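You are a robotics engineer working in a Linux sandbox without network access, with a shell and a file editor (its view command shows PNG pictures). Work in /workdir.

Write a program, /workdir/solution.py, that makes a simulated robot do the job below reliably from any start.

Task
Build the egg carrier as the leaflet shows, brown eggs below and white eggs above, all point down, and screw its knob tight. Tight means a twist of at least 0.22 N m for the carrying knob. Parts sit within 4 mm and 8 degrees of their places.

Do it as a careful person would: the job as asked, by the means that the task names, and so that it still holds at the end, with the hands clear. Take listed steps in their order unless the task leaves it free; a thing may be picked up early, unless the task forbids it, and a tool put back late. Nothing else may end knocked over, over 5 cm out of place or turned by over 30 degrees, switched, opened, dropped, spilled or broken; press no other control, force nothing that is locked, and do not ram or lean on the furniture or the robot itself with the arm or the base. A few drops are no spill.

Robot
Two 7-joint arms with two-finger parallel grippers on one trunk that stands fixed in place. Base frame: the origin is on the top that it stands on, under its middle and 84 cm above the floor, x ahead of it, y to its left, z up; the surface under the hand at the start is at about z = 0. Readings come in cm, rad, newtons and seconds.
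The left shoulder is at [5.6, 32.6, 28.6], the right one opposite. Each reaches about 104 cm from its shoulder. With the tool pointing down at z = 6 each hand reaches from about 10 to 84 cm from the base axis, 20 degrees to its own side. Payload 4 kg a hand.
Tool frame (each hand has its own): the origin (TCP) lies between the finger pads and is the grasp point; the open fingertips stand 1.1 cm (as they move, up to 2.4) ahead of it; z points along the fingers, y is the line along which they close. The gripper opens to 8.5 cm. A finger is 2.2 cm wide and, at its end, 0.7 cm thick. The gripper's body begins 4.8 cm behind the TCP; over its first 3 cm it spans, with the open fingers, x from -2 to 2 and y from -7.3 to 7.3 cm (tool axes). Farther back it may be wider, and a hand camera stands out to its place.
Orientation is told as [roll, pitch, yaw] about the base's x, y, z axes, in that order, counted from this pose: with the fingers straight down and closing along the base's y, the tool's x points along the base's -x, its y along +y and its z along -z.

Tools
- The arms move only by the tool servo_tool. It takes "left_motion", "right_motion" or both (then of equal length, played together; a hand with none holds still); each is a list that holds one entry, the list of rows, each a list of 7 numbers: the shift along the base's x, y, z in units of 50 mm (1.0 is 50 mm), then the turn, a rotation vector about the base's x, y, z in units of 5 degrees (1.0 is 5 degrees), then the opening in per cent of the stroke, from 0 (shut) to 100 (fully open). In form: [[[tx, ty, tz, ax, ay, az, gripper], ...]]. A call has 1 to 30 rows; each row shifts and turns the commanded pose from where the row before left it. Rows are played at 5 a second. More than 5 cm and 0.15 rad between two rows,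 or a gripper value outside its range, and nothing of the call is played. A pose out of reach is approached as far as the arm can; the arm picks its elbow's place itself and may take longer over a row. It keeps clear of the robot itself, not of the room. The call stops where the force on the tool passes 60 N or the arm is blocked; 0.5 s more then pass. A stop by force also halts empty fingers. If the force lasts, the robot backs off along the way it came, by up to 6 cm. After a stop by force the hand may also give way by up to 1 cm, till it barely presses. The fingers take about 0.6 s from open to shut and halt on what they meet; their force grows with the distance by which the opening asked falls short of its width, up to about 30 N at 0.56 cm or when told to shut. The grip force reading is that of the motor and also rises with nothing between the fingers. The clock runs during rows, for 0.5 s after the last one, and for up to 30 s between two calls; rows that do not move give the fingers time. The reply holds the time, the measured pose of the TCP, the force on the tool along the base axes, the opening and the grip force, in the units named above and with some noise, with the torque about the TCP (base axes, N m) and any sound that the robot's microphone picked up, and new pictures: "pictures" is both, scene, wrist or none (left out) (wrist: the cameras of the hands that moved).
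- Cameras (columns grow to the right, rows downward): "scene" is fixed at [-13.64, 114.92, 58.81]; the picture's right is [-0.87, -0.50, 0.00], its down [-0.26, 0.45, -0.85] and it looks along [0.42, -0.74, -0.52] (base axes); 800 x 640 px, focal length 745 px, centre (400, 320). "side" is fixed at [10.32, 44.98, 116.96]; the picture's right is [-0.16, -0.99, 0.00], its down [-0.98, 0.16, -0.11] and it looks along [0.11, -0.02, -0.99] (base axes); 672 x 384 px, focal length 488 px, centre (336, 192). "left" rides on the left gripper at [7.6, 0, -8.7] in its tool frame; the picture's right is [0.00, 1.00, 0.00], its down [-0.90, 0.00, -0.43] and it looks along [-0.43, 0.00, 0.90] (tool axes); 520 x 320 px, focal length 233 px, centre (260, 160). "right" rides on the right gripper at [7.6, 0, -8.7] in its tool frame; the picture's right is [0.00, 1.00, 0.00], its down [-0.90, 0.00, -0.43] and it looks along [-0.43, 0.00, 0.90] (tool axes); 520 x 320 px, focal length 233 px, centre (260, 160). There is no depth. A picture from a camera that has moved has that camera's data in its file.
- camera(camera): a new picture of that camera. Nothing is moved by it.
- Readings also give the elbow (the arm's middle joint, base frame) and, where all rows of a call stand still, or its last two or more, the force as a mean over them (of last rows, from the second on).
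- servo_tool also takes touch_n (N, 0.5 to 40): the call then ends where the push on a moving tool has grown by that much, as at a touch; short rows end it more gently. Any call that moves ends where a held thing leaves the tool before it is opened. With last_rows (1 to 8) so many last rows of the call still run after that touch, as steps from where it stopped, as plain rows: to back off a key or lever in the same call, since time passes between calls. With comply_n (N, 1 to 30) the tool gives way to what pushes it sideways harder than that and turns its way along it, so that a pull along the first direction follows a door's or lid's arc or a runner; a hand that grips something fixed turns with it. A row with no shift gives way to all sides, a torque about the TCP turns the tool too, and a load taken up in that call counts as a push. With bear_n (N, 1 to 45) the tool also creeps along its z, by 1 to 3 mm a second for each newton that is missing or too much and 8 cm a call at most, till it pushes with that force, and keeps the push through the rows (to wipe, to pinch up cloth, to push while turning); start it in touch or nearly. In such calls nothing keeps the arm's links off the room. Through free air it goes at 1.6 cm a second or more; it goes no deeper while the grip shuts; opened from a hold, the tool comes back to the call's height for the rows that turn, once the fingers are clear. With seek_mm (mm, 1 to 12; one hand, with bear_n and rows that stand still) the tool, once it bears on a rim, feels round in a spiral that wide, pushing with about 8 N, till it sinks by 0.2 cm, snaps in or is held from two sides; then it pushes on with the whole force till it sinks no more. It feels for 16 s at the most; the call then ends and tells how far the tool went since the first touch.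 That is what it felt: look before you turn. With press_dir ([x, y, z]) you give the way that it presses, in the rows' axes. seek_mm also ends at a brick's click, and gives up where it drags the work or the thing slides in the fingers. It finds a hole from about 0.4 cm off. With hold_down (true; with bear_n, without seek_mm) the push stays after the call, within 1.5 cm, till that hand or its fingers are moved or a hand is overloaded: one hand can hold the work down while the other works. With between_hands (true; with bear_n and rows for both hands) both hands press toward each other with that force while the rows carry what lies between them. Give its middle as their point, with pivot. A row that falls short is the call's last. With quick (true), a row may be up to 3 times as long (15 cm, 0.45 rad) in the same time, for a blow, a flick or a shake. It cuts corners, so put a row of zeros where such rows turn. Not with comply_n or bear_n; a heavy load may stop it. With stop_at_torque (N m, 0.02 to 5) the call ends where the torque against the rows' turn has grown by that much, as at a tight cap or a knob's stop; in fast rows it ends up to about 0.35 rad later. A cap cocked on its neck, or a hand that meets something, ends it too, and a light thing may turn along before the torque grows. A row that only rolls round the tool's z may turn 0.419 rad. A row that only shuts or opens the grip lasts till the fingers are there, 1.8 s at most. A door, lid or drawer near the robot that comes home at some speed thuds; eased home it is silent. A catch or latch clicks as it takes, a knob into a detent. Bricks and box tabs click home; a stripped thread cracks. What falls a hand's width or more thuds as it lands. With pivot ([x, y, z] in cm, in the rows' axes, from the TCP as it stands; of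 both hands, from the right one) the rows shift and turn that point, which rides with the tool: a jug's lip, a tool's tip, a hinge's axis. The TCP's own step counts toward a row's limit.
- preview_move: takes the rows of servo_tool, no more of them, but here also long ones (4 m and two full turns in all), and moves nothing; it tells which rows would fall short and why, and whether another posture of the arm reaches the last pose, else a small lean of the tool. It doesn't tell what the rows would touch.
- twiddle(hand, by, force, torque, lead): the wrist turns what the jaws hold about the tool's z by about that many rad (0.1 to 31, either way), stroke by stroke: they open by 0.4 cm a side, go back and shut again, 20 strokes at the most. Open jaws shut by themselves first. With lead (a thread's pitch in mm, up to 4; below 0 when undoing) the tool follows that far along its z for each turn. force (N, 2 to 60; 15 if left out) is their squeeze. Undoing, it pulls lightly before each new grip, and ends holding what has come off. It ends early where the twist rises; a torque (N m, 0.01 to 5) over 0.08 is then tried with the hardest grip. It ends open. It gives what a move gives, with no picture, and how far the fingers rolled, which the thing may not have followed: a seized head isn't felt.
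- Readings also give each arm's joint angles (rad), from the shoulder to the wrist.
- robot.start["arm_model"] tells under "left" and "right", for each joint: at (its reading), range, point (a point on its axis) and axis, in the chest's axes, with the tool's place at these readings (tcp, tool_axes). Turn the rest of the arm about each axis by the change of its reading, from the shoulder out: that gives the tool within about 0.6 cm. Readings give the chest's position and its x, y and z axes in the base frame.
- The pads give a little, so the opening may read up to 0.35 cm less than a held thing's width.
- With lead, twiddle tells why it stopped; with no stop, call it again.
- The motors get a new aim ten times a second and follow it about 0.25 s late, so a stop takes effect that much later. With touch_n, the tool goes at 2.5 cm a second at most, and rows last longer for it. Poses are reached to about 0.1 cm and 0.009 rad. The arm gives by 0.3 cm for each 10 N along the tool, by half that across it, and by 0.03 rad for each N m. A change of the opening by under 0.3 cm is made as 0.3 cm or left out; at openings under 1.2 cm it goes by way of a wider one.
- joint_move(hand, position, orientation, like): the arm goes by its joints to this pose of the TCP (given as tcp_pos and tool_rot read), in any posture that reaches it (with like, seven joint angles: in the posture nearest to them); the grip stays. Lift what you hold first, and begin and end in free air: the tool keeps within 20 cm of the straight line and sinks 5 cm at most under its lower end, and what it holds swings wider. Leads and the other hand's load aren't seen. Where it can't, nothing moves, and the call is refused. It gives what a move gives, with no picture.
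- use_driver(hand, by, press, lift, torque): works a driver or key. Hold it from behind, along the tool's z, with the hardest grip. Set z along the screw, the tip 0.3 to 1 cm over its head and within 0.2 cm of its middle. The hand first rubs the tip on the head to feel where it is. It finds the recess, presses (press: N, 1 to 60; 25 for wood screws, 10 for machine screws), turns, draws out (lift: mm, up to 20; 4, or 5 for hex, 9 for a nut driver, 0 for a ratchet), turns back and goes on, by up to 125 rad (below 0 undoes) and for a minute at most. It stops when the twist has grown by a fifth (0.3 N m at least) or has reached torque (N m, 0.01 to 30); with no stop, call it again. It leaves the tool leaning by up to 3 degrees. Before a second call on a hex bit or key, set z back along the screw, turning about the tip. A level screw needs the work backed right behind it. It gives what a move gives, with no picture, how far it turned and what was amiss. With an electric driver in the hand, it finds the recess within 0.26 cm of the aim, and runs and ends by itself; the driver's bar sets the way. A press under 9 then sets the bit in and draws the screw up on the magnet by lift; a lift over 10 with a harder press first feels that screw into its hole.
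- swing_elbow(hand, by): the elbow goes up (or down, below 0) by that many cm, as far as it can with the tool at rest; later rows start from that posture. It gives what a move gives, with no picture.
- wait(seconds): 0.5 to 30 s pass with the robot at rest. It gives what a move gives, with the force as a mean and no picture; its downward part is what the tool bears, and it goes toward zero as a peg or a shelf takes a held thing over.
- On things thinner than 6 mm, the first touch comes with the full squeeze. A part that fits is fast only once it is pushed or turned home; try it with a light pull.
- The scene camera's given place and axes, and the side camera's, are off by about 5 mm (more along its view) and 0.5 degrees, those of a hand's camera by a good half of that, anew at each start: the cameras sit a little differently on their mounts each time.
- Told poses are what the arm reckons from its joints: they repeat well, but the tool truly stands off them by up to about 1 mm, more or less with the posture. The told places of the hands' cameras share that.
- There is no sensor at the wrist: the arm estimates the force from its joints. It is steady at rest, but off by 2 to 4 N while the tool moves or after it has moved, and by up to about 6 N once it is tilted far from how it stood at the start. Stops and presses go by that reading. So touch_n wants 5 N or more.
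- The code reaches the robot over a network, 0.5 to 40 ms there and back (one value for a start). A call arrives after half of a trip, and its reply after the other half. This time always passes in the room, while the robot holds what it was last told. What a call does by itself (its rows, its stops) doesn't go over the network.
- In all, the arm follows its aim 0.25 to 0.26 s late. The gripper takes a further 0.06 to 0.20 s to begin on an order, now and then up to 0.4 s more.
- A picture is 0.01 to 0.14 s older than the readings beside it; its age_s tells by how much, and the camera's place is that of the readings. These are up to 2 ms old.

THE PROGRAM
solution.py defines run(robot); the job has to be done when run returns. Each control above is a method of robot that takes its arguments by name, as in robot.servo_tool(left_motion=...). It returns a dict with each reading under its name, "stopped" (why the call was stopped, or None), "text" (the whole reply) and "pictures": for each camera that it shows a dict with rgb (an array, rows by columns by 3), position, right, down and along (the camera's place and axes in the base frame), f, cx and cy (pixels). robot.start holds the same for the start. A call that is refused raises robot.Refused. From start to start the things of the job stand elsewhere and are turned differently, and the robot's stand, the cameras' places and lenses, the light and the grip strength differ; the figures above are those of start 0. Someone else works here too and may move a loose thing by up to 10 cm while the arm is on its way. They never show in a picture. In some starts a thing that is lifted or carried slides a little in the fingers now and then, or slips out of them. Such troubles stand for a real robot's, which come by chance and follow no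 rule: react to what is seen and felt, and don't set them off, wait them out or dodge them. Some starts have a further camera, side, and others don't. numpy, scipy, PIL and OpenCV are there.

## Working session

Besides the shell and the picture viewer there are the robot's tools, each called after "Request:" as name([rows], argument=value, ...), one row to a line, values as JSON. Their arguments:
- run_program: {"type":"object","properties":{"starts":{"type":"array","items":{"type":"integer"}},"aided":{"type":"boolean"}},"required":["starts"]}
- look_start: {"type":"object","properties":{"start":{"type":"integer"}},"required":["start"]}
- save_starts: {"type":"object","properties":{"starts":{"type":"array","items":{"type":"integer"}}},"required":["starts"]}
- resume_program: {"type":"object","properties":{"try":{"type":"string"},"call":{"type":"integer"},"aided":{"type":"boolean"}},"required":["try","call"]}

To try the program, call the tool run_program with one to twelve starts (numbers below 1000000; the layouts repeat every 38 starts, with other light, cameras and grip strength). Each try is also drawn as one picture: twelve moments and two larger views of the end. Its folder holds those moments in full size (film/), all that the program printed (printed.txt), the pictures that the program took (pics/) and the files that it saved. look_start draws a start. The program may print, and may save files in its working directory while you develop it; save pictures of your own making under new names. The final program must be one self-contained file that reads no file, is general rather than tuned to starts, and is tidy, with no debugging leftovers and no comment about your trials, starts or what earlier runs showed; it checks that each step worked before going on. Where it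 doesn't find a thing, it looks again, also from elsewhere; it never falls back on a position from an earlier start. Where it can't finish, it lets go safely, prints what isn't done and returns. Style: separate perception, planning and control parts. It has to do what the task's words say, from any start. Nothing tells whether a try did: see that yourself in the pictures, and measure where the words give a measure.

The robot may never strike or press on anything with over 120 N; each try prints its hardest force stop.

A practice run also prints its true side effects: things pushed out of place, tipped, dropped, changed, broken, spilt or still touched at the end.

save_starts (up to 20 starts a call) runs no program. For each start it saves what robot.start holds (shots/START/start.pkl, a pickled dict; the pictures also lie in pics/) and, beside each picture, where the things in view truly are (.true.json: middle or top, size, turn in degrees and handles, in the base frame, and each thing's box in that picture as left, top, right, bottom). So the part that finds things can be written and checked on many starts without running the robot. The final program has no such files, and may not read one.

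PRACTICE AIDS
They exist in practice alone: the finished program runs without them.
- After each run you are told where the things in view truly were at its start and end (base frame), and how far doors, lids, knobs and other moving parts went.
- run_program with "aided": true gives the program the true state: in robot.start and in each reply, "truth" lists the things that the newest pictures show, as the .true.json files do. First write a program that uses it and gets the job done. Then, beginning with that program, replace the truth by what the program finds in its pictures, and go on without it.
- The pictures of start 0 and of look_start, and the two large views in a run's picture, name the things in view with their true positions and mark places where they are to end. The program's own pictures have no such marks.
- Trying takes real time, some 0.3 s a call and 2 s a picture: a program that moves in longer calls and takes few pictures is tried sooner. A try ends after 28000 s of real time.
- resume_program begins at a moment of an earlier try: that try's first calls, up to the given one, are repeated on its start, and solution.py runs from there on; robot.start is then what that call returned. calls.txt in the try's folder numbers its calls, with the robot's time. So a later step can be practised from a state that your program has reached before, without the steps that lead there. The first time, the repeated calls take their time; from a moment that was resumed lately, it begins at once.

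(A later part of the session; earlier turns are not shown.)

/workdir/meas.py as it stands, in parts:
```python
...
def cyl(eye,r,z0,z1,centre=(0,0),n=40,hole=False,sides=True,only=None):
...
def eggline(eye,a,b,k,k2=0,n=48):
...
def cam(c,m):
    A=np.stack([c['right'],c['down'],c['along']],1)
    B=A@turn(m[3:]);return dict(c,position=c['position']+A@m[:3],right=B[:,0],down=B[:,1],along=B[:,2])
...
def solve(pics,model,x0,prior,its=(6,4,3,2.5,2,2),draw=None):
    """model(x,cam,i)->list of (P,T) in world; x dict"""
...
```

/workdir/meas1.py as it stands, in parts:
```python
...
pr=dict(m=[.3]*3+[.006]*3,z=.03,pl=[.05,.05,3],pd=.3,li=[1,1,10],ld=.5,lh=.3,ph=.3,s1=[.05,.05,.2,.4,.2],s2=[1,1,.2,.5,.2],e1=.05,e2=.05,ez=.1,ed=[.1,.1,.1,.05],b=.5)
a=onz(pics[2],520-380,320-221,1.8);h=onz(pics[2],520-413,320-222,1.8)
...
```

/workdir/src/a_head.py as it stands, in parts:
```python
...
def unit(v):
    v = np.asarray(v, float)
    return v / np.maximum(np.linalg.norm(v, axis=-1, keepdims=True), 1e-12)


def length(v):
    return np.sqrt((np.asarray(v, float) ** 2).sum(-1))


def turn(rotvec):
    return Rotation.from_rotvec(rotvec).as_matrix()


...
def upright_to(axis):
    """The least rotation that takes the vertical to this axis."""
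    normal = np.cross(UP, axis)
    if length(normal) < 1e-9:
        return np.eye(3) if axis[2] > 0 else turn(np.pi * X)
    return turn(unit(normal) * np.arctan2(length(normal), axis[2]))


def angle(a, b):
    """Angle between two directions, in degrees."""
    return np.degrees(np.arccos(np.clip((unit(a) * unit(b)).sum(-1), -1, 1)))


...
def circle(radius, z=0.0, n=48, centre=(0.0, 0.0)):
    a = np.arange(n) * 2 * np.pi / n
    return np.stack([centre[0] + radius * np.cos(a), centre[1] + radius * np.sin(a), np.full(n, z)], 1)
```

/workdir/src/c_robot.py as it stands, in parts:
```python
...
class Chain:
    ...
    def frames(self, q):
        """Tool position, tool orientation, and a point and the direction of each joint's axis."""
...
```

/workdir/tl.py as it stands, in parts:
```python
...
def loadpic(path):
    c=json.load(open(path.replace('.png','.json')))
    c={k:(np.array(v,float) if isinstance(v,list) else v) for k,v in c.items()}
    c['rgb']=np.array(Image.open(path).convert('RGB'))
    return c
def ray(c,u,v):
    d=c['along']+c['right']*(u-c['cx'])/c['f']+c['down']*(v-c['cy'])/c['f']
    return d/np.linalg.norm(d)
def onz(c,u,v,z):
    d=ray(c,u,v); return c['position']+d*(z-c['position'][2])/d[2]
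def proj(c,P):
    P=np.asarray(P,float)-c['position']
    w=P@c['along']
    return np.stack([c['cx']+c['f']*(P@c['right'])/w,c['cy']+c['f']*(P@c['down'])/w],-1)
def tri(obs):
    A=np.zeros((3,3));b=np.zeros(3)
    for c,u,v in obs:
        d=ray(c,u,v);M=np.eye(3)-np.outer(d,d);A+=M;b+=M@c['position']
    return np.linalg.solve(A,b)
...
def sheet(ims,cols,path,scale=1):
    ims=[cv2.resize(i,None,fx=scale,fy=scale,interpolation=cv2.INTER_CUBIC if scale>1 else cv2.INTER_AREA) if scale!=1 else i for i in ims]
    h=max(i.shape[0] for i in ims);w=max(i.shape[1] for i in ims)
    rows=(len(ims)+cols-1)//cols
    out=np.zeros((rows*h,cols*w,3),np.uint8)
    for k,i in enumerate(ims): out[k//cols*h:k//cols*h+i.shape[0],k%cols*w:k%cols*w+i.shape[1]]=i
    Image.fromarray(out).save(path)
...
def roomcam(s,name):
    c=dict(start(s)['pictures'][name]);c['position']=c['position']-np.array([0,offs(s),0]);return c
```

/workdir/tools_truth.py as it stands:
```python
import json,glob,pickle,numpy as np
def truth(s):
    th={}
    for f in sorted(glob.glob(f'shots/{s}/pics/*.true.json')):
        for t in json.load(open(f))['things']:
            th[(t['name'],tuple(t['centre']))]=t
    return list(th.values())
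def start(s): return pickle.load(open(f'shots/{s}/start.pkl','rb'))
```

View /workdir/view/a.png

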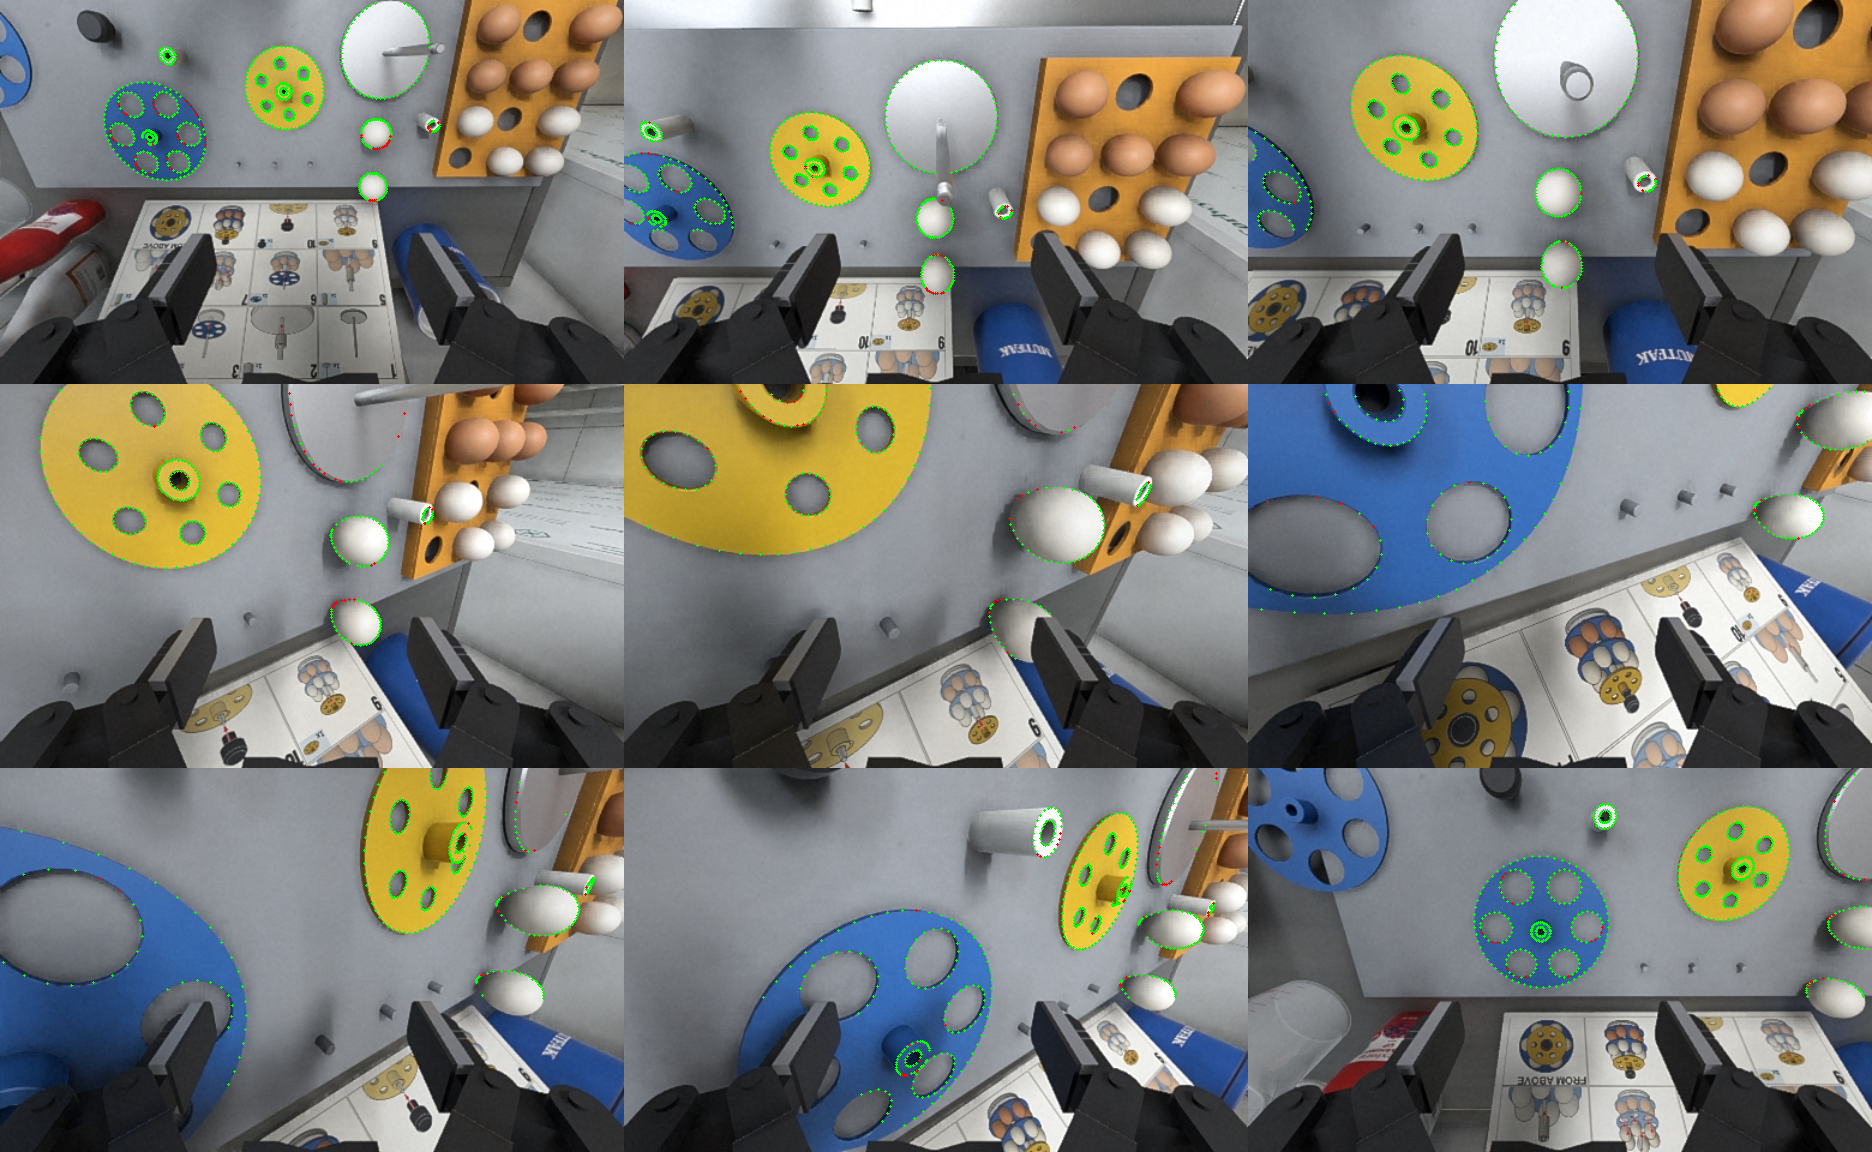

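```bash
cd /workdir; cat >> meas1.py <<'E'
print('-----')
x['z']=1.4;pr['z']=.001;x['ph'][1]=2.2;pr['ph']=[.3,.002,.3];x['pd'][1]=.35;x['ld'][1]=.35;x['lh'][1]=2.2;x['s1'][2:]=[1,4.2,.5];x['s2'][3]=4.2;x['ez']=4.25;pr['ez']=.002;x['ed']=np.array([2.85,2.15,.1,0]);pr['ed']=[.002,.1,.1,.05];x['b'][3]=.9
pr['s1']=[.05,.05,.01,.4,.01]
x['m'][:3]+=[0,-.15,-.3]
x=solve(pics,model,x,pr,its=(4,3,2.5,2,2),draw='view/a.png')
E
python3 meas1.py | sed -n '/-----/,$p'
```

```text
-----
median res 0.1899003170431203 3815
m [ 0.02   0.061 -0.25  -0.002 -0.001  0.001] +- [0.029 0.032 0.031 0.001 0.001 0.001]
z 1.4 +- 0.001
pl [38.446 16.421 90.159] +- [0.034 0.034 0.065]
pd [7.807 0.318 5.313 1.852] +- [0.009 0.01  0.006 0.004]
li [31.791 37.219  8.503] +- [0.027 0.026 0.066]
ld [5.8   0.373 3.607 0.818] +- [0.006 0.007 0.004 0.002]
lh [1.078 2.117 0.495] +- [0.004 0.007 0.005]
ph [1.072 2.199 0.494] +- [0.005 0.002 0.007]
s1 [36.56  58.645  0.999  4.221  0.513] +- [0.029 0.028 0.008 0.013 0.008]
s2 [27.199 22.58   0.99   4.101  0.498] +- [0.033 0.033 0.005 0.01  0.006]
e1 [46.303 51.07 ] +- [0.027 0.024]
e2 [37.68 50.74] +- [0.026 0.023]
ez 4.249 +- 0.002
ed [ 2.85   2.121  0.108 -0.002] +- [0.002 0.005 0.006 0.009]
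b [26.881 51.45   6.062  0.868] +- [0.029 0.025 0.007 0.011]
d0 [ 0.032 -0.015  0.023 -0.    -0.    -0.001] +- [0.028 0.029 0.023 0.001 0.001 0.   ]
d1 [ 0.033 -0.025 -0.032  0.001 -0.    -0.001] +- [0.024 0.027 0.023 0.001 0.001 0.   ]
d2 [ 0.033 -0.004 -0.011  0.001 -0.     0.   ] +- [0.022 0.025 0.021 0.001 0.001 0.001]
d3 [ 0.017  0.017  0.     0.     0.001 -0.001] +- [0.022 0.021 0.018 0.001 0.001 0.001]
d4 [-0.029 -0.059 -0.067  0.     0.     0.   ] +- [0.02  0.02  0.02  0.001 0.001 0.001]
d5 [-0.028 -0.039 -0.03  -0.002 -0.     0.003] +- [0.02  0.021 0.021 0.001 0.001 0.001]
d6 [-0.018  0.024  0.057 -0.     0.    -0.   ] +- [0.017 0.018 0.018 0.001 0.001 0.001]
d7 [-0.029  0.051  0.03   0.001 -0.    -0.   ] +- [0.019 0.021 0.019 0.001 0.    0.   ]
d8 [-0.011  0.054  0.03  -0.001 -0.    -0.   ] +- [0.025 0.027 0.023 0.001 0.001 0.   ]
```

```bash
cd /workdir; cat > meas2.py <<'E'
from meas import *
pics=[loadpic(f'runs/004_start0/pics/{k:03d}_left.png') for k in (0,5,9,15,18,21,25,29)]+[loadpic(f'runs/003_start0/pics/{k:03d}_left.png') for k in (25,29,31,36)]
m=np.array([0.02,0.061,-0.27,-0.002,-0.001,0.001])
C=[cam(c,m) for c in pics]
def U(i,u,v,s=1.2): return (C[i],(u%624)/s,(v%384)/s)
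print('pegs',tri([U(2,1364,228),U(5,1628,508),U(8,1644,968)]),tri([U(2,1420,227),U(5,1684,496),U(8,1692,967)]),tri([U(2,1474,227),U(5,1727,489),U(8,1741,967)]))
print('mat far',onz(*U(8,1700,996),1.4),onz(*U(8,1372,996),1.4),'near',onz(*U(1,900,28),1.4),onz(*U(1,1241,27),1.4))
print('knob',tri([U(0,93,22),U(8,1499,776)]))
def line(a,b,n=20):
    t=np.linspace(.05,.95,n)[:,None];return np.array(a)+(np.array(b)-a)*t,np.tile(unit(np.array(b)-a),(n,1))
def model(x,c,i,eyes):
    P=[];T=[];E=[]
    def add(p,R,f):
        e=eyes[len(E)] if eyes else (c['position']-p)@R
        E.append(e)
        for a,b in f(e): P.append(a@R.T+p);T.append(b@R.T)
    add(np.r_[x['b'][:2],1.4],np.eye(3),lambda e:[cyl(e,x['b'][2],0,x['b'][3],only='top',n=60)])
    def rod(e):
        P,T=cyl(e,x['rod'][0],1.5,17,n=4);return [(P[4:],T[4:])]
    add(np.r_[x['b'][:2],1.4],np.eye(3),rod)
    add(np.r_[x['b'][:2],1.4],np.eye(3),lambda e:[cyl(e,x['rod'][1],0,x['rod'][2],only='top',n=20)])
    a,b,h,r=x['t']
    add(np.array([33,70.8,1.4]),np.eye(3),lambda e:[line([-a,-b,h],[a,-b,h]),line([-a,-b,h],[-a,b,h]),line([a,-b,h],[a,b,h])]+[cyl(e,r,0,h,cc,only='top',n=20) for cc in ((-9,0),(3,0),(9,-6))])
    for xy in ((-9,-6),(-3,-6),(3,-6),(-9,6),(-3,0)):
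        def eg(e):
            P,T=eggline(e,2.85,*x['ed']);k=(P[:,2]>-.8) if not eyes else eyes[-1].get(xy);E2[xy]=k;return [(P[k],T[k])]
        if xy==(-9,-6):E2={}
        add(np.array([33+xy[0],70.8+xy[1],x['ez']]),np.eye(3),eg)
    return np.vstack(P),np.vstack(T),E+[E2]
print('rodtop',tri([(C[1],520-252,320-153),(C[2],520-245,320-248),(C[9],520-(1240-832)/1.6,320-319/1.6),(C[10],520-409/1.6,320-(841-512)/1.6)]))
print('tray',tri([U(1,1042,58),(C[9],520-(1116-832)/1.6,320-456/1.6),(C[10],520-281/1.6,320-(939-512)/1.6),U(0,466,-1+0)][:3]))
use=[0,1,2,3,9,10,11];pics=[pics[i] for i in use]
x0=dict(m=m,b=[26.9,51.45,6,1],rod=[.45,.3,20],t=[12.3,9.3,2,1.9],ed=[2.15,.11,0],ez=4.6)
pr=dict(m=[.02]*3+[.001]*3,b=.5,rod=[.1,.1,.5],t=.5,ed=[.1,.1,.05],ez=.05)
x0['rod'][2]=tri([(C[1],520-252,320-153),(C[2],520-245,320-248),(C[9],520-(1240-832)/1.6,320-319/1.6),(C[10],520-409/1.6,320-(841-512)/1.6)])[2]-1.4
for i in range(len(pics)): x0['d%d'%i]=np.zeros(6);pr['d%d'%i]=[.03]*3+[.001]*3
x=solve(pics,model,x0,pr,its=(5,4,3,2.5,2,2),draw='view/a.png')
r=loadpic('runs/004_start0/pics/039_right.png');r2=loadpic('runs/004_start0/pics/041_right.png')
k=tri([U(0,93,22),U(8,1499,776)])
def K(u,v): # crop coords of the knob zoom
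    d=ray(r,520-(171+(u-1152)/4.8),320-(160+(v-384)/4.8));n=unit((k-r['position'])*[1,1,0]);return r['position']+d*((k-r['position'])@n)/(d@n)
for u,v in ((1225,490),(1466,490),(1225,580),(1464,580),(1280,610),(1407,610),(1277,695),(1406,695),(1262,462),(1432,462)): print(K(u,v))
E
python3 meas2.py | grep -v '^d[0-9]'
```

```text
pegs [43.393 28.879  1.816] [43.382 35.014  1.582] [43.375 41.122  1.634]
mat far [47.629 36.84   1.4  ] [47.541 -5.866  1.4  ] near [17.971 47.368  1.4  ] [17.984 80.596  1.4  ]
knob [23.376 12.984  3.54 ]
rodtop [26.86  51.398 20.968]
tray [20.691 61.611  2.676]
median res 0.14879339486954396 2684
m [ 0.08   0.124 -0.243 -0.003 -0.003  0.003] +- [0.012 0.014 0.017 0.    0.    0.   ]
b [26.969 51.467  5.998  1.211] +- [0.007 0.007 0.006 0.031]
rod [ 0.457  0.297 19.624] +- [0.002 0.002 0.033]
t [12.222  9.211  1.961  1.769] +- [0.007 0.008 0.024 0.004]
ed [2.12  0.105 0.071] +- [0.004 0.009 0.018]
ez 4.603 +- 0.026
[21.969 12.673  4.552]
[25.409 13.433  4.6  ]
[22.012 12.682  3.237]
[25.428 13.437  3.223]
[22.785 12.853  2.79 ]
[24.6   13.254  2.771]
[22.784 12.853  1.531]
[24.63  13.261  1.481]
[22.464 12.782  4.971]
[24.89  13.318  5.018]
```

```bash
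cd /workdir; cat > room2.py <<'E'
from tl import *
room=[((40.8,41,47),(72,120,50)),((42.5,-60,46),(72,41,50)),((18,-6,0),(48,81,1.4)),((-8,-90,-3),(72,83,0)),((19,-47,0),(46,-19.5,11)),((33,88,-84),(72,110,60))]
def wire(c,im):
    for lo,hi in room:
        V=np.array([[x,y,z] for x in (lo[0],hi[0]) for y in (lo[1],hi[1]) for z in (lo[2],hi[2])],float)
        for i in range(8):
            for j in range(i):
                if bin(i^j).count('1')==1:
                    P=V[i]+np.linspace(0,1,200)[:,None]*(V[j]-V[i]);P=P[(P-c['position'])@c['along']>3]
                    if len(P):cv2.polylines(im,[proj(c,P).astype(np.int32)],False,(0,255,0),1)
    return im
ims=[]
for s,n in ((5,'scene'),(8,'scene'),(3,'side'),(10,'side'),(17,'left'),(27,'left'),(19,'side'),(18,'side')):
    c=roomcam(s,n);ims.append(wire(c,c['rgb'].copy())[:400])
sheet(ims,2,'view/a.png')
E
python3 room2.py
```

```text
(no output)
```

View /workdir/view/a.png

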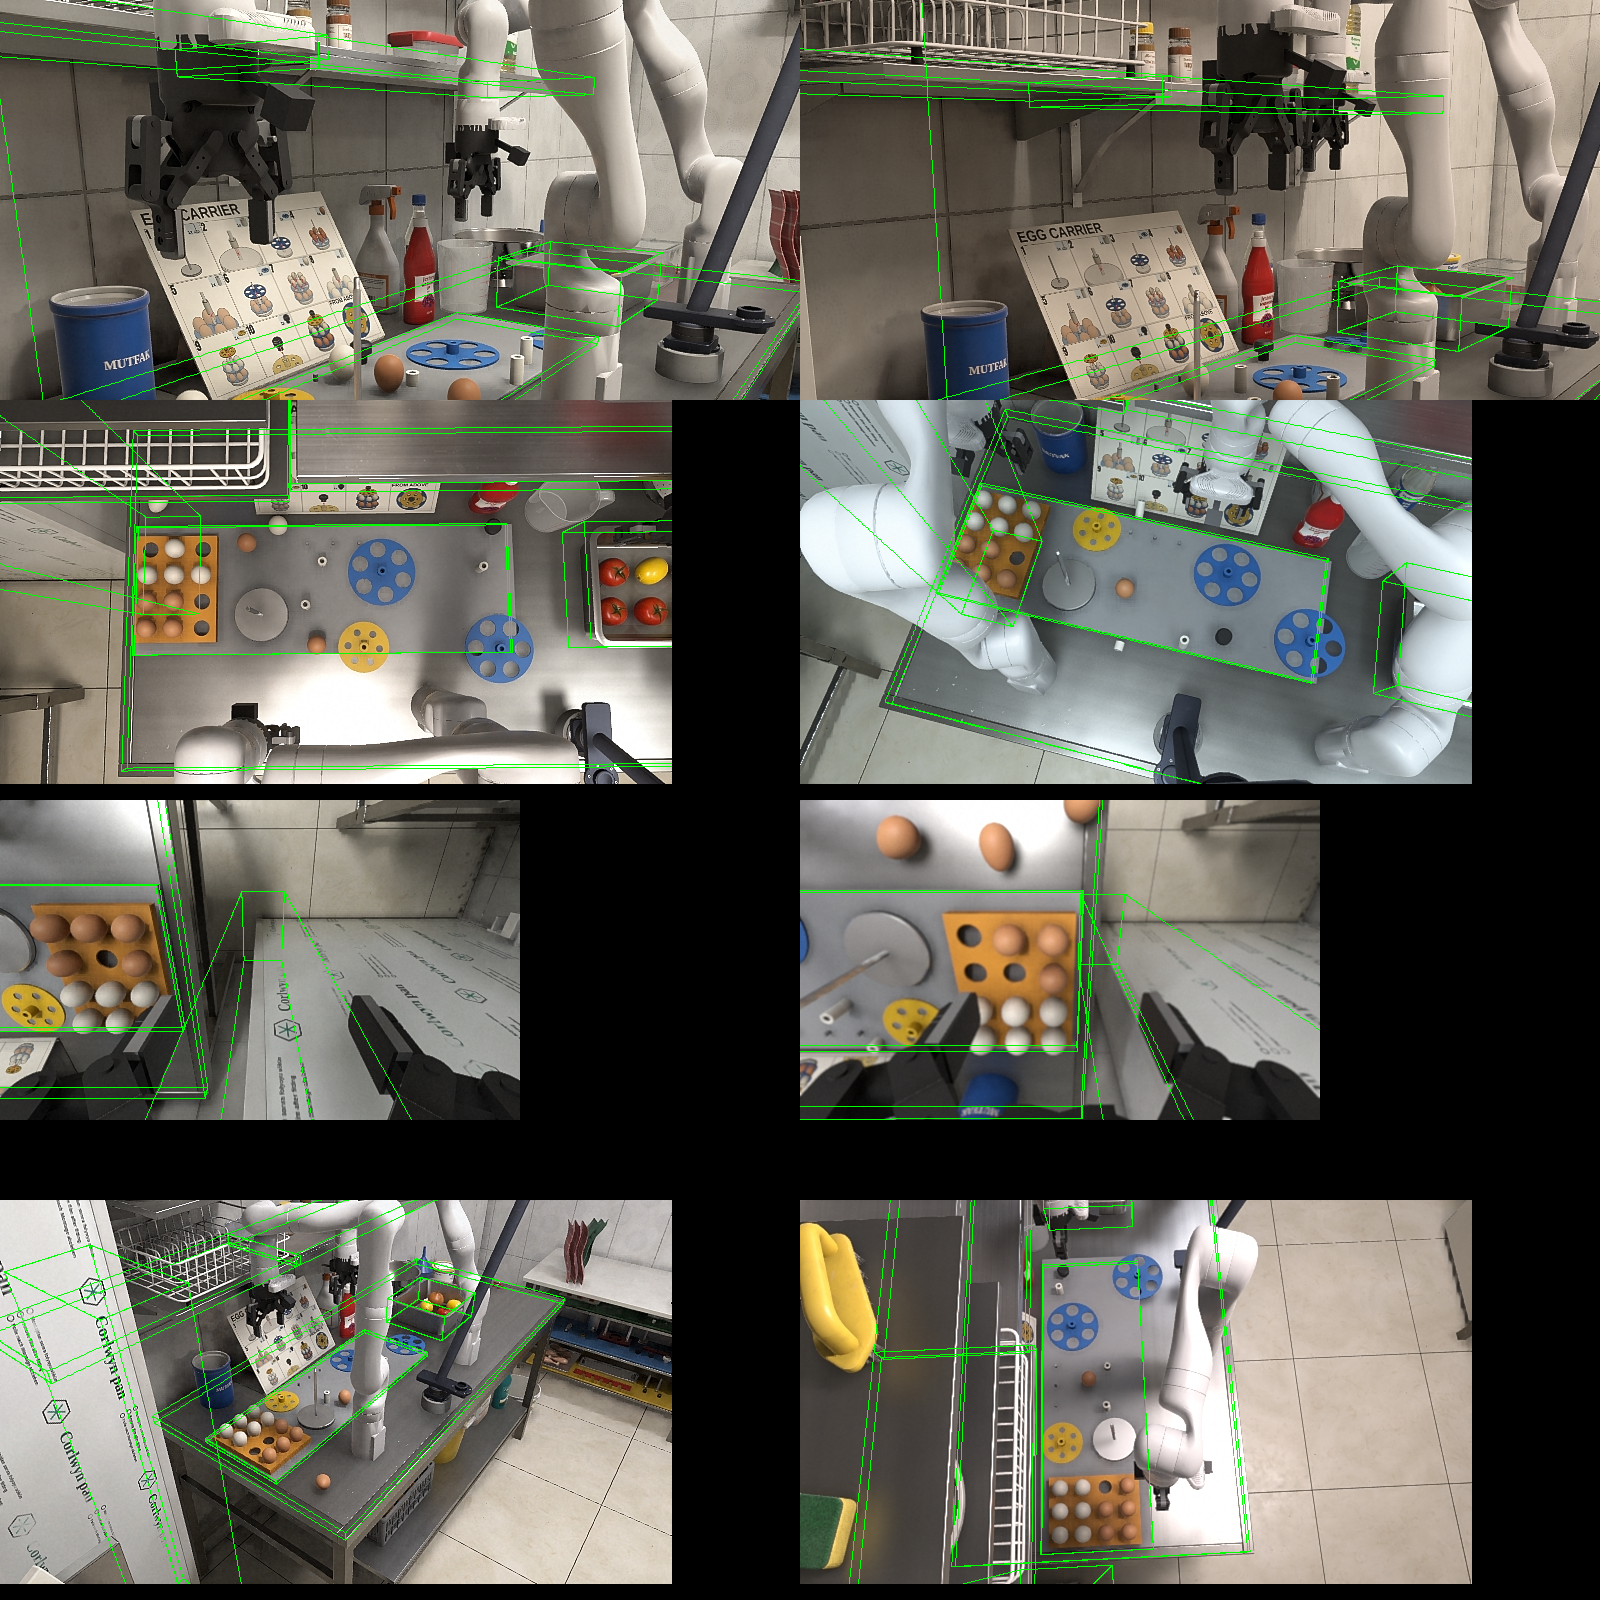

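```bash
cd /workdir; cat > room3.py <<'E'
from tl import *
np.set_printoptions(precision=1,suppress=True)
c=roomcam(17,'left');print('panel foot',onz(c,258,118,-84),onz(c,460,118,-84))
c2=roomcam(19,'side')
A=onz(c,258,118,-84)
for z in (0,30,60):print(proj(c,A*[1,1,0]+[0,0,z]),proj(c2,A*[1,1,0]+[0,0,z]))
P=lambda s,n:start(s)['pictures'][n]
# mast: planes through its image line
def plane(c,a,b):
    n=np.cross(ray(c,*a),ray(c,*b));n/=np.linalg.norm(n);return n,n@c['position']
L=[plane(P(8,'scene'),(717,329),(800,105)),plane(P(19,'side'),(447,178),(527,0)),plane(P(4,'scene'),(660,192),(730,10)),plane(P(3,'side'),(597,335),(655,384))]
for z in (13,40,70):
    A=np.array([n[:2] for n,d in L]);b=np.array([d-n[2]*z for n,d in L]);print(z,np.linalg.lstsq(A,b,rcond=None)[:2])
print('bracket',onz(P(3,'side'),583,303,13),onz(P(3,'side'),611,303,13),tri([(P(0,'scene'),780,238),(P(8,'scene'),797,332),(P(4,'scene'),733,200)]))
m=np.array([0.02,0.061,-0.27,-0.002,-0.001,0.001])
c=loadpic('runs/003_start0/pics/015_left.png');d=loadpic('runs/003_start0/pics/010_left.png')
f=lambda c,u,v,z=0:onz(c,520-(u%936)/1.8,320-(v%576)/1.8,z)
print('leaf foot',f(c,275,1008,.3),f(d,1520,1008,.3),'canister foot',f(c,180,943),f(c,272,900),f(c,100,915),'ketchup',f(d,1770,1012),f(d,1652,965,1))
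c=roomcam(3,'side');print('jug',onz(c,559,108,15.5),onz(c,535,108,15.5),onz(c,612,96,14),onz(c,548,104,0))
c=roomcam(14,'side');
c=roomcam(10,'side');print('can',tri([(roomcam(10,'side'),341,20),(roomcam(0,'scene'),91,262)]))
E
python3 room3.py
```

```text
panel foot [ 46.7  96.3 -84. ] [ 46.8 205.6 -84. ]
[254.7 222.8] [168.7 271.1]
[248.3 425.4] [147.3 187.7]
[  333.9 -2284. ] [119.6  79.7]
13 (array([-1.3, -0.3]), array([9.8]))
40 (array([-7.8, -0.4]), array([4.1]))
70 (array([-15. ,  -0.5]), array([1.4]))
bracket [ 7.6  3.9 13. ] [ 7.6 -1.9 13. ] [-12.2   5.1  13.1]
leaf foot [50.7 52.8  0.3] [50.7 11.   0.3] canister foot [56.1 61.   0. ] [60.9 57.2  0. ] [59.  68.3  0. ] ketchup [50.8 -2.1  0. ] [53.2  3.1  1. ]
jug [ 47.8 -12.3  15.5] [47.9 -7.3 15.5] [ 50.8 -24.3  14. ] [ 53.  -16.4   0. ]
can [77.5 47.5  4. ]
```

```bash
cd /workdir; cat > src/b_parts.py <<'E'
# =============================================================================
# Models: the parts and the kitchen
# =============================================================================

@dataclass(frozen=True, eq=False)
class Solid:
    """A box, drum or egg-like ellipsoid, with the berth that the robot gives it."""
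    form: str
    p: np.ndarray
    half: tuple
    R: np.ndarray = field(default_factory=lambda: np.eye(3))
    berth: float = 0.0

    def distance(self, points):
        local, half = (points - self.p) @ self.R, np.array(self.half)
        if self.form == "egg":
            scaled = length(local / half)
            return scaled * (scaled - 1) / np.maximum(length(local / half ** 2), 1e-9)
        if self.form == "drum":
            out = np.stack([length(local[..., :2]) - half[0], np.abs(local[..., 2]) - half[2]], -1)
        else:
            out = np.abs(local) - half
        return length(np.maximum(out, 0)) + np.minimum(out.max(-1), 0)


def box(low, high, berth=0.0):
    low, high = np.array(low, float), np.array(high, float)
    return Solid("box", (low + high) / 2, tuple((high - low) / 2), berth=berth)


def bar(a, b, radius, berth=0.0):
    a, b = np.array(a, float), np.array(b, float)
    return Solid("drum", (a + b) / 2, (radius, radius, length(b - a) / 2), upright_to(unit(b - a)), berth)


@dataclass(frozen=True)
class Shape:
    """A round part: stacked drums (radius, from, to) about its middle, and a ring of six holes."""
    height: float
    drums: tuple = ()
    bore: float = 0.0
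    hole_ring: float = 0.0
    hole_radius: float = 0.0

    @property
    def radius(self):
        return max((drum[0] for drum in self.drums), default=EGG_RADIUS)


EGG_RADIUS, EGG_HALF, EGG_TAPER = 2.14, 2.85, 0.105
EGG_WAIST = 0.3                     # the widest ring lies this far above an egg's middle
POST_RADIUS, POST_TOP_RADIUS = 0.45, 0.3
SHAPES = {
    "brown egg": Shape(2 * EGG_HALF),
    "white egg": Shape(2 * EGG_HALF),
    "short spacer": Shape(2.0, ((1.0, -1.0, 1.0),), bore=0.5),
    "long spacer": Shape(4.2, ((1.0, -2.1, 2.1),), bore=0.5),
    "plate": Shape(2.2, ((7.8, -1.1, -0.75), (1.1, -0.75, 1.1)), 0.5, 5.3, 1.85),
    "lid": Shape(2.2, ((5.8, -1.1, -0.75), (1.1, -0.75, 1.1)), 0.5, 3.6, 0.8),
    "knob": Shape(3.6, ((0.95, -1.8, -0.2), (1.78, -0.2, 1.4), (1.3, 1.4, 1.8))),
    "stand": Shape(1.2, ((6.0, -0.6, 0.6), (POST_RADIUS, 0.6, 19.0))),
    "tray": Shape(2.0, hole_radius=1.8),
}
TRAY_HALF = (12.2, 9.2, 1.0)
TRAY_HOLES = np.array([(x, y, 1.0) for x in (-9, -3, 3, 9) for y in (-6, 0, 6)], float)
TRAY_SEAT, PLATE_SEAT = 1.2, 1.1    # an egg's middle above the hole that it sits in
MAT_TOP = 1.4


@dataclass(eq=False)
class Part:
    """A thing of the job; the third column of R is its axis, up when it is the right way up."""
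    kind: str
    p: np.ndarray
    R: np.ndarray = field(default_factory=lambda: np.eye(3))

    @property
    def shape(self):
        return SHAPES[self.kind]

    @property
    def axis(self):
        return self.R[:, 2]

    @property
    def lean(self):
        return angle(self.axis, UP)

    @property
    def is_egg(self):
        return self.kind.endswith("egg")

    @property
    def is_spacer(self):
        return self.kind.endswith("spacer")

    def at(self, local):
        return self.p + np.asarray(local, float) @ self.R.T

    def moved(self, p, R):
        """This part, given in the frame p, R, as seen from the base."""
        return Part(self.kind, p + R @ self.p, R @ self.R)

    def seen_from(self, p, R):
        return Part(self.kind, (self.p - p) @ R, R.T @ self.R)

    def holes(self):
        if self.kind == "tray":
            return self.at(TRAY_HOLES)
        return self.at(circle(self.shape.hole_ring, self.shape.drums[0][2], 6))

    def solids(self, berth=0.0):
        if self.is_egg:
            return [Solid("egg", self.at(0.12 * UP), (EGG_RADIUS + 0.02,) * 2 + (EGG_HALF - 0.05,), self.R, berth)]
        if self.kind == "tray":
            return [Solid("box", self.p, TRAY_HALF, self.R, berth)]
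        return [Solid("drum", self.at((a + b) / 2 * UP), (r, r, (b - a) / 2), self.R, berth)
                for r, a, b in self.shape.drums]

    def balls(self):
        """Balls (x, y, z, radius) that outline the part."""
        if self.is_egg:
            local = [(0, 0, 0.3, EGG_RADIUS), (0, 0, 1.0, 1.85), (0, 0, -0.6, 1.9), (0, 0, -1.35, 1.5)]
        else:
            local = [(x, y, z, 0.0) for r, a, b in self.shape.drums for z in np.linspace(a, b, 1 + round(b - a))
                     for x, y, _ in circle(r, n=max(8, round(5 * r)))]
            local += [(x, y, z, 0.3) for r, a, _ in self.shape.drums for ring in np.arange(2.0, r - 0.5, 1.6)
                      for x, y, z in circle(ring, a + 0.3, round(3.5 * ring))]
        local = np.array(local, float)
        return np.hstack([self.at(local[:, :3]), local[:, 3:]])


class Kitchen:
    """The fixed furnishing round the mat.  The robot stands somewhere along the counter, so
    all of it is laid out from the place of the carrier's stand, which the cameras give."""

    def __init__(self, origin):
        self.origin = np.array([origin[0], origin[1], 0.0])
        self.mat = self._box((-9.0, -57.5, 0), (21.0, 29.5, MAT_TOP))
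        self.counter = self._box((-35, -170, -10), (45, 31.5, 0))
        slope = turn(np.radians(28) * Y)
        self.leaflet = Solid("box", self.origin + (31.4, -19.8, 13.5), (0.5, 21.0, 15.6), slope, 0.15)
        self.pegs = [self._post(16.4, y, 0.35, 2.5, 0.15) for y in (-22.5, -16.5, -10.5)]
        self.clutter = [
            self._post(34.3, 11.8, 6.2, 17.5, 0.4),            # canister
            self._post(26.0, -52.0, 3.7, 24.0, 0.6),           # washing-up liquid
            self._post(33.0, -46.5, 4.8, 29.5, 0.6),           # spray bottle
            self._post(23.5, -65.0, 6.0, 16.5, 0.6),           # jug
            self._box((-8.5, -99, 0), (19.5, -71, 11.5), 0.6),  # pan
            self._box((20, -130, 0), (45, -68, 22), 1.0),      # colander and tubs
            self._box((30, -68, 0), (45, -50, 32), 1.0),       # bottles
        ]
        self.walls = [
            self._box((13.7, -10.5, 46.5), (45, 46, 140), 1.2),   # shelf with the dish rack
            self._box((15.5, -115, 45.5), (45, -10, 140), 1.2),   # spice shelves
            self._box((28, -13, 36), (45, -7, 47), 1.0),          # shelf brackets
            self._box((44, -200, -10), (60, 200, 140), 1.5),      # back wall
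            self._box((19.5, 44.5, -84), (45, 160, 140), 1.5),    # side wall
        ]

    def _box(self, low, high, berth=0.0):
        return box(self.origin + low, self.origin + high, berth)

    def _post(self, x, y, radius, height, berth):
        return bar(self.origin + (x, y, 0), self.origin + (x, y, height), radius, berth)

    def solids(self):
        return [self.mat, self.counter, self.leaflet] + self.pegs + self.clutter + self.walls

    def floor(self, p):
        """Height of the surface under these points."""
        inside = (np.abs(np.asarray(p)[..., :2] - self.mat.p[:2]) < self.mat.half[:2]).all(-1)
        return np.where(inside, MAT_TOP, 0.0)


class Obstacles:
    """Distances to a set of solids."""

    def __init__(self, solids):
        self.solids = list(solids)
        middles = np.array([s.p for s in self.solids]).reshape(-1, 3)
        spans = np.array([np.abs(s.R) @ s.half + s.berth for s in self.solids]).reshape(-1, 3)
        self.low, self.high = middles - spans, middles + spans

    def clearance(self, centres, radii, limit=3.0):
        """The least gap, up to the limit, of each of n groups of balls (n, m, 3)."""
        gaps = np.full(len(centres), limit)
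        if not len(centres):
            return gaps
        reach = np.broadcast_to(radii, centres.shape[1:2]) + limit
        low, high = (centres - reach[:, None]).min(1), (centres + reach[:, None]).max(1)
        near = ((low[:, None] < self.high) & (high[:, None] > self.low)).all(2)
        for k in np.flatnonzero(near.any(0)):
            rows, solid = near[:, k], self.solids[k]
            gaps[rows] = np.minimum(gaps[rows], (solid.distance(centres[rows]) - radii).min(1) - solid.berth)
        return gaps

    def hide(self, points, eye):
        """Which of the points cannot be seen from the eye."""
        hidden = np.zeros(len(points), bool)
        if not len(points):
            return hidden
        way, far = unit(eye - points), length(eye - points)
        low, high = np.minimum(points.min(0), eye), np.maximum(points.max(0), eye)
        for k in np.flatnonzero(((low < self.high) & (high > self.low)).all(1)):
            solid = self.solids[k]
            offset, size = solid.p - points, length(solid.half) if solid.form != "egg" else EGG_HALF
            along = (offset * way).sum(1)
            rows = np.flatnonzero(~hidden & (length(offset) ** 2 - along ** 2 < size ** 2) & (along > -size))
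            if not len(rows):
                continue
            t = np.maximum(along[rows] - size, 0.12)
            for _ in range(10):
                gap = solid.distance(points[rows] + t[:, None] * way[rows])
                t = t + np.maximum(gap, 0)
            hidden[rows] = (gap < 0.06) & (t < far[rows] - 2.5)
        return hidden
E
cat >> src/c_robot.py <<'E'


CAMERA_MAST = [bar((-2, 0, 0), (-2, 0, 13), 6.0, 0.8), box((-13.5, -3.5, 10), (8.5, 6.5, 16), 0.8),
               bar((-1.5, 0, 13), (-22, 0, 100), 2.5, 1.5)]


def column(chain):
    """An arm's pedestal and shoulder."""
    x, y, z = chain.shoulder
    return [bar((x, y, 0), (x, y, z - 7), 4.8, 0.3), box((x - 6.5, y - 3, 0), (x, y + 3, 10), 0.3),
            Solid("egg", chain.shoulder - UP, (6.8, 6.8, 8.0), berth=0.3)]


def arm_solids(chain, q):
    """An arm at rest, as an obstacle for the other one."""
    p, R, points, _ = (a[0] for a in chain.frames(q))
    overhang = 6 * unit(points[3] - points[1]), 5 * unit(points[5] - points[3])
    return column(chain) + [bar(points[1], points[3] + overhang[0], 6.5, 1.5),
                            bar(points[3], points[5] + overhang[1], 6.0, 1.5),
                            bar(points[5], p - 12 * R[:, 2], 5.0, 1.5),
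                            Solid("box", p + R @ (3, 0, -7), (7.0, 7.3, 9.5), R, 1.5)]
E
```

```text
(no output)
```

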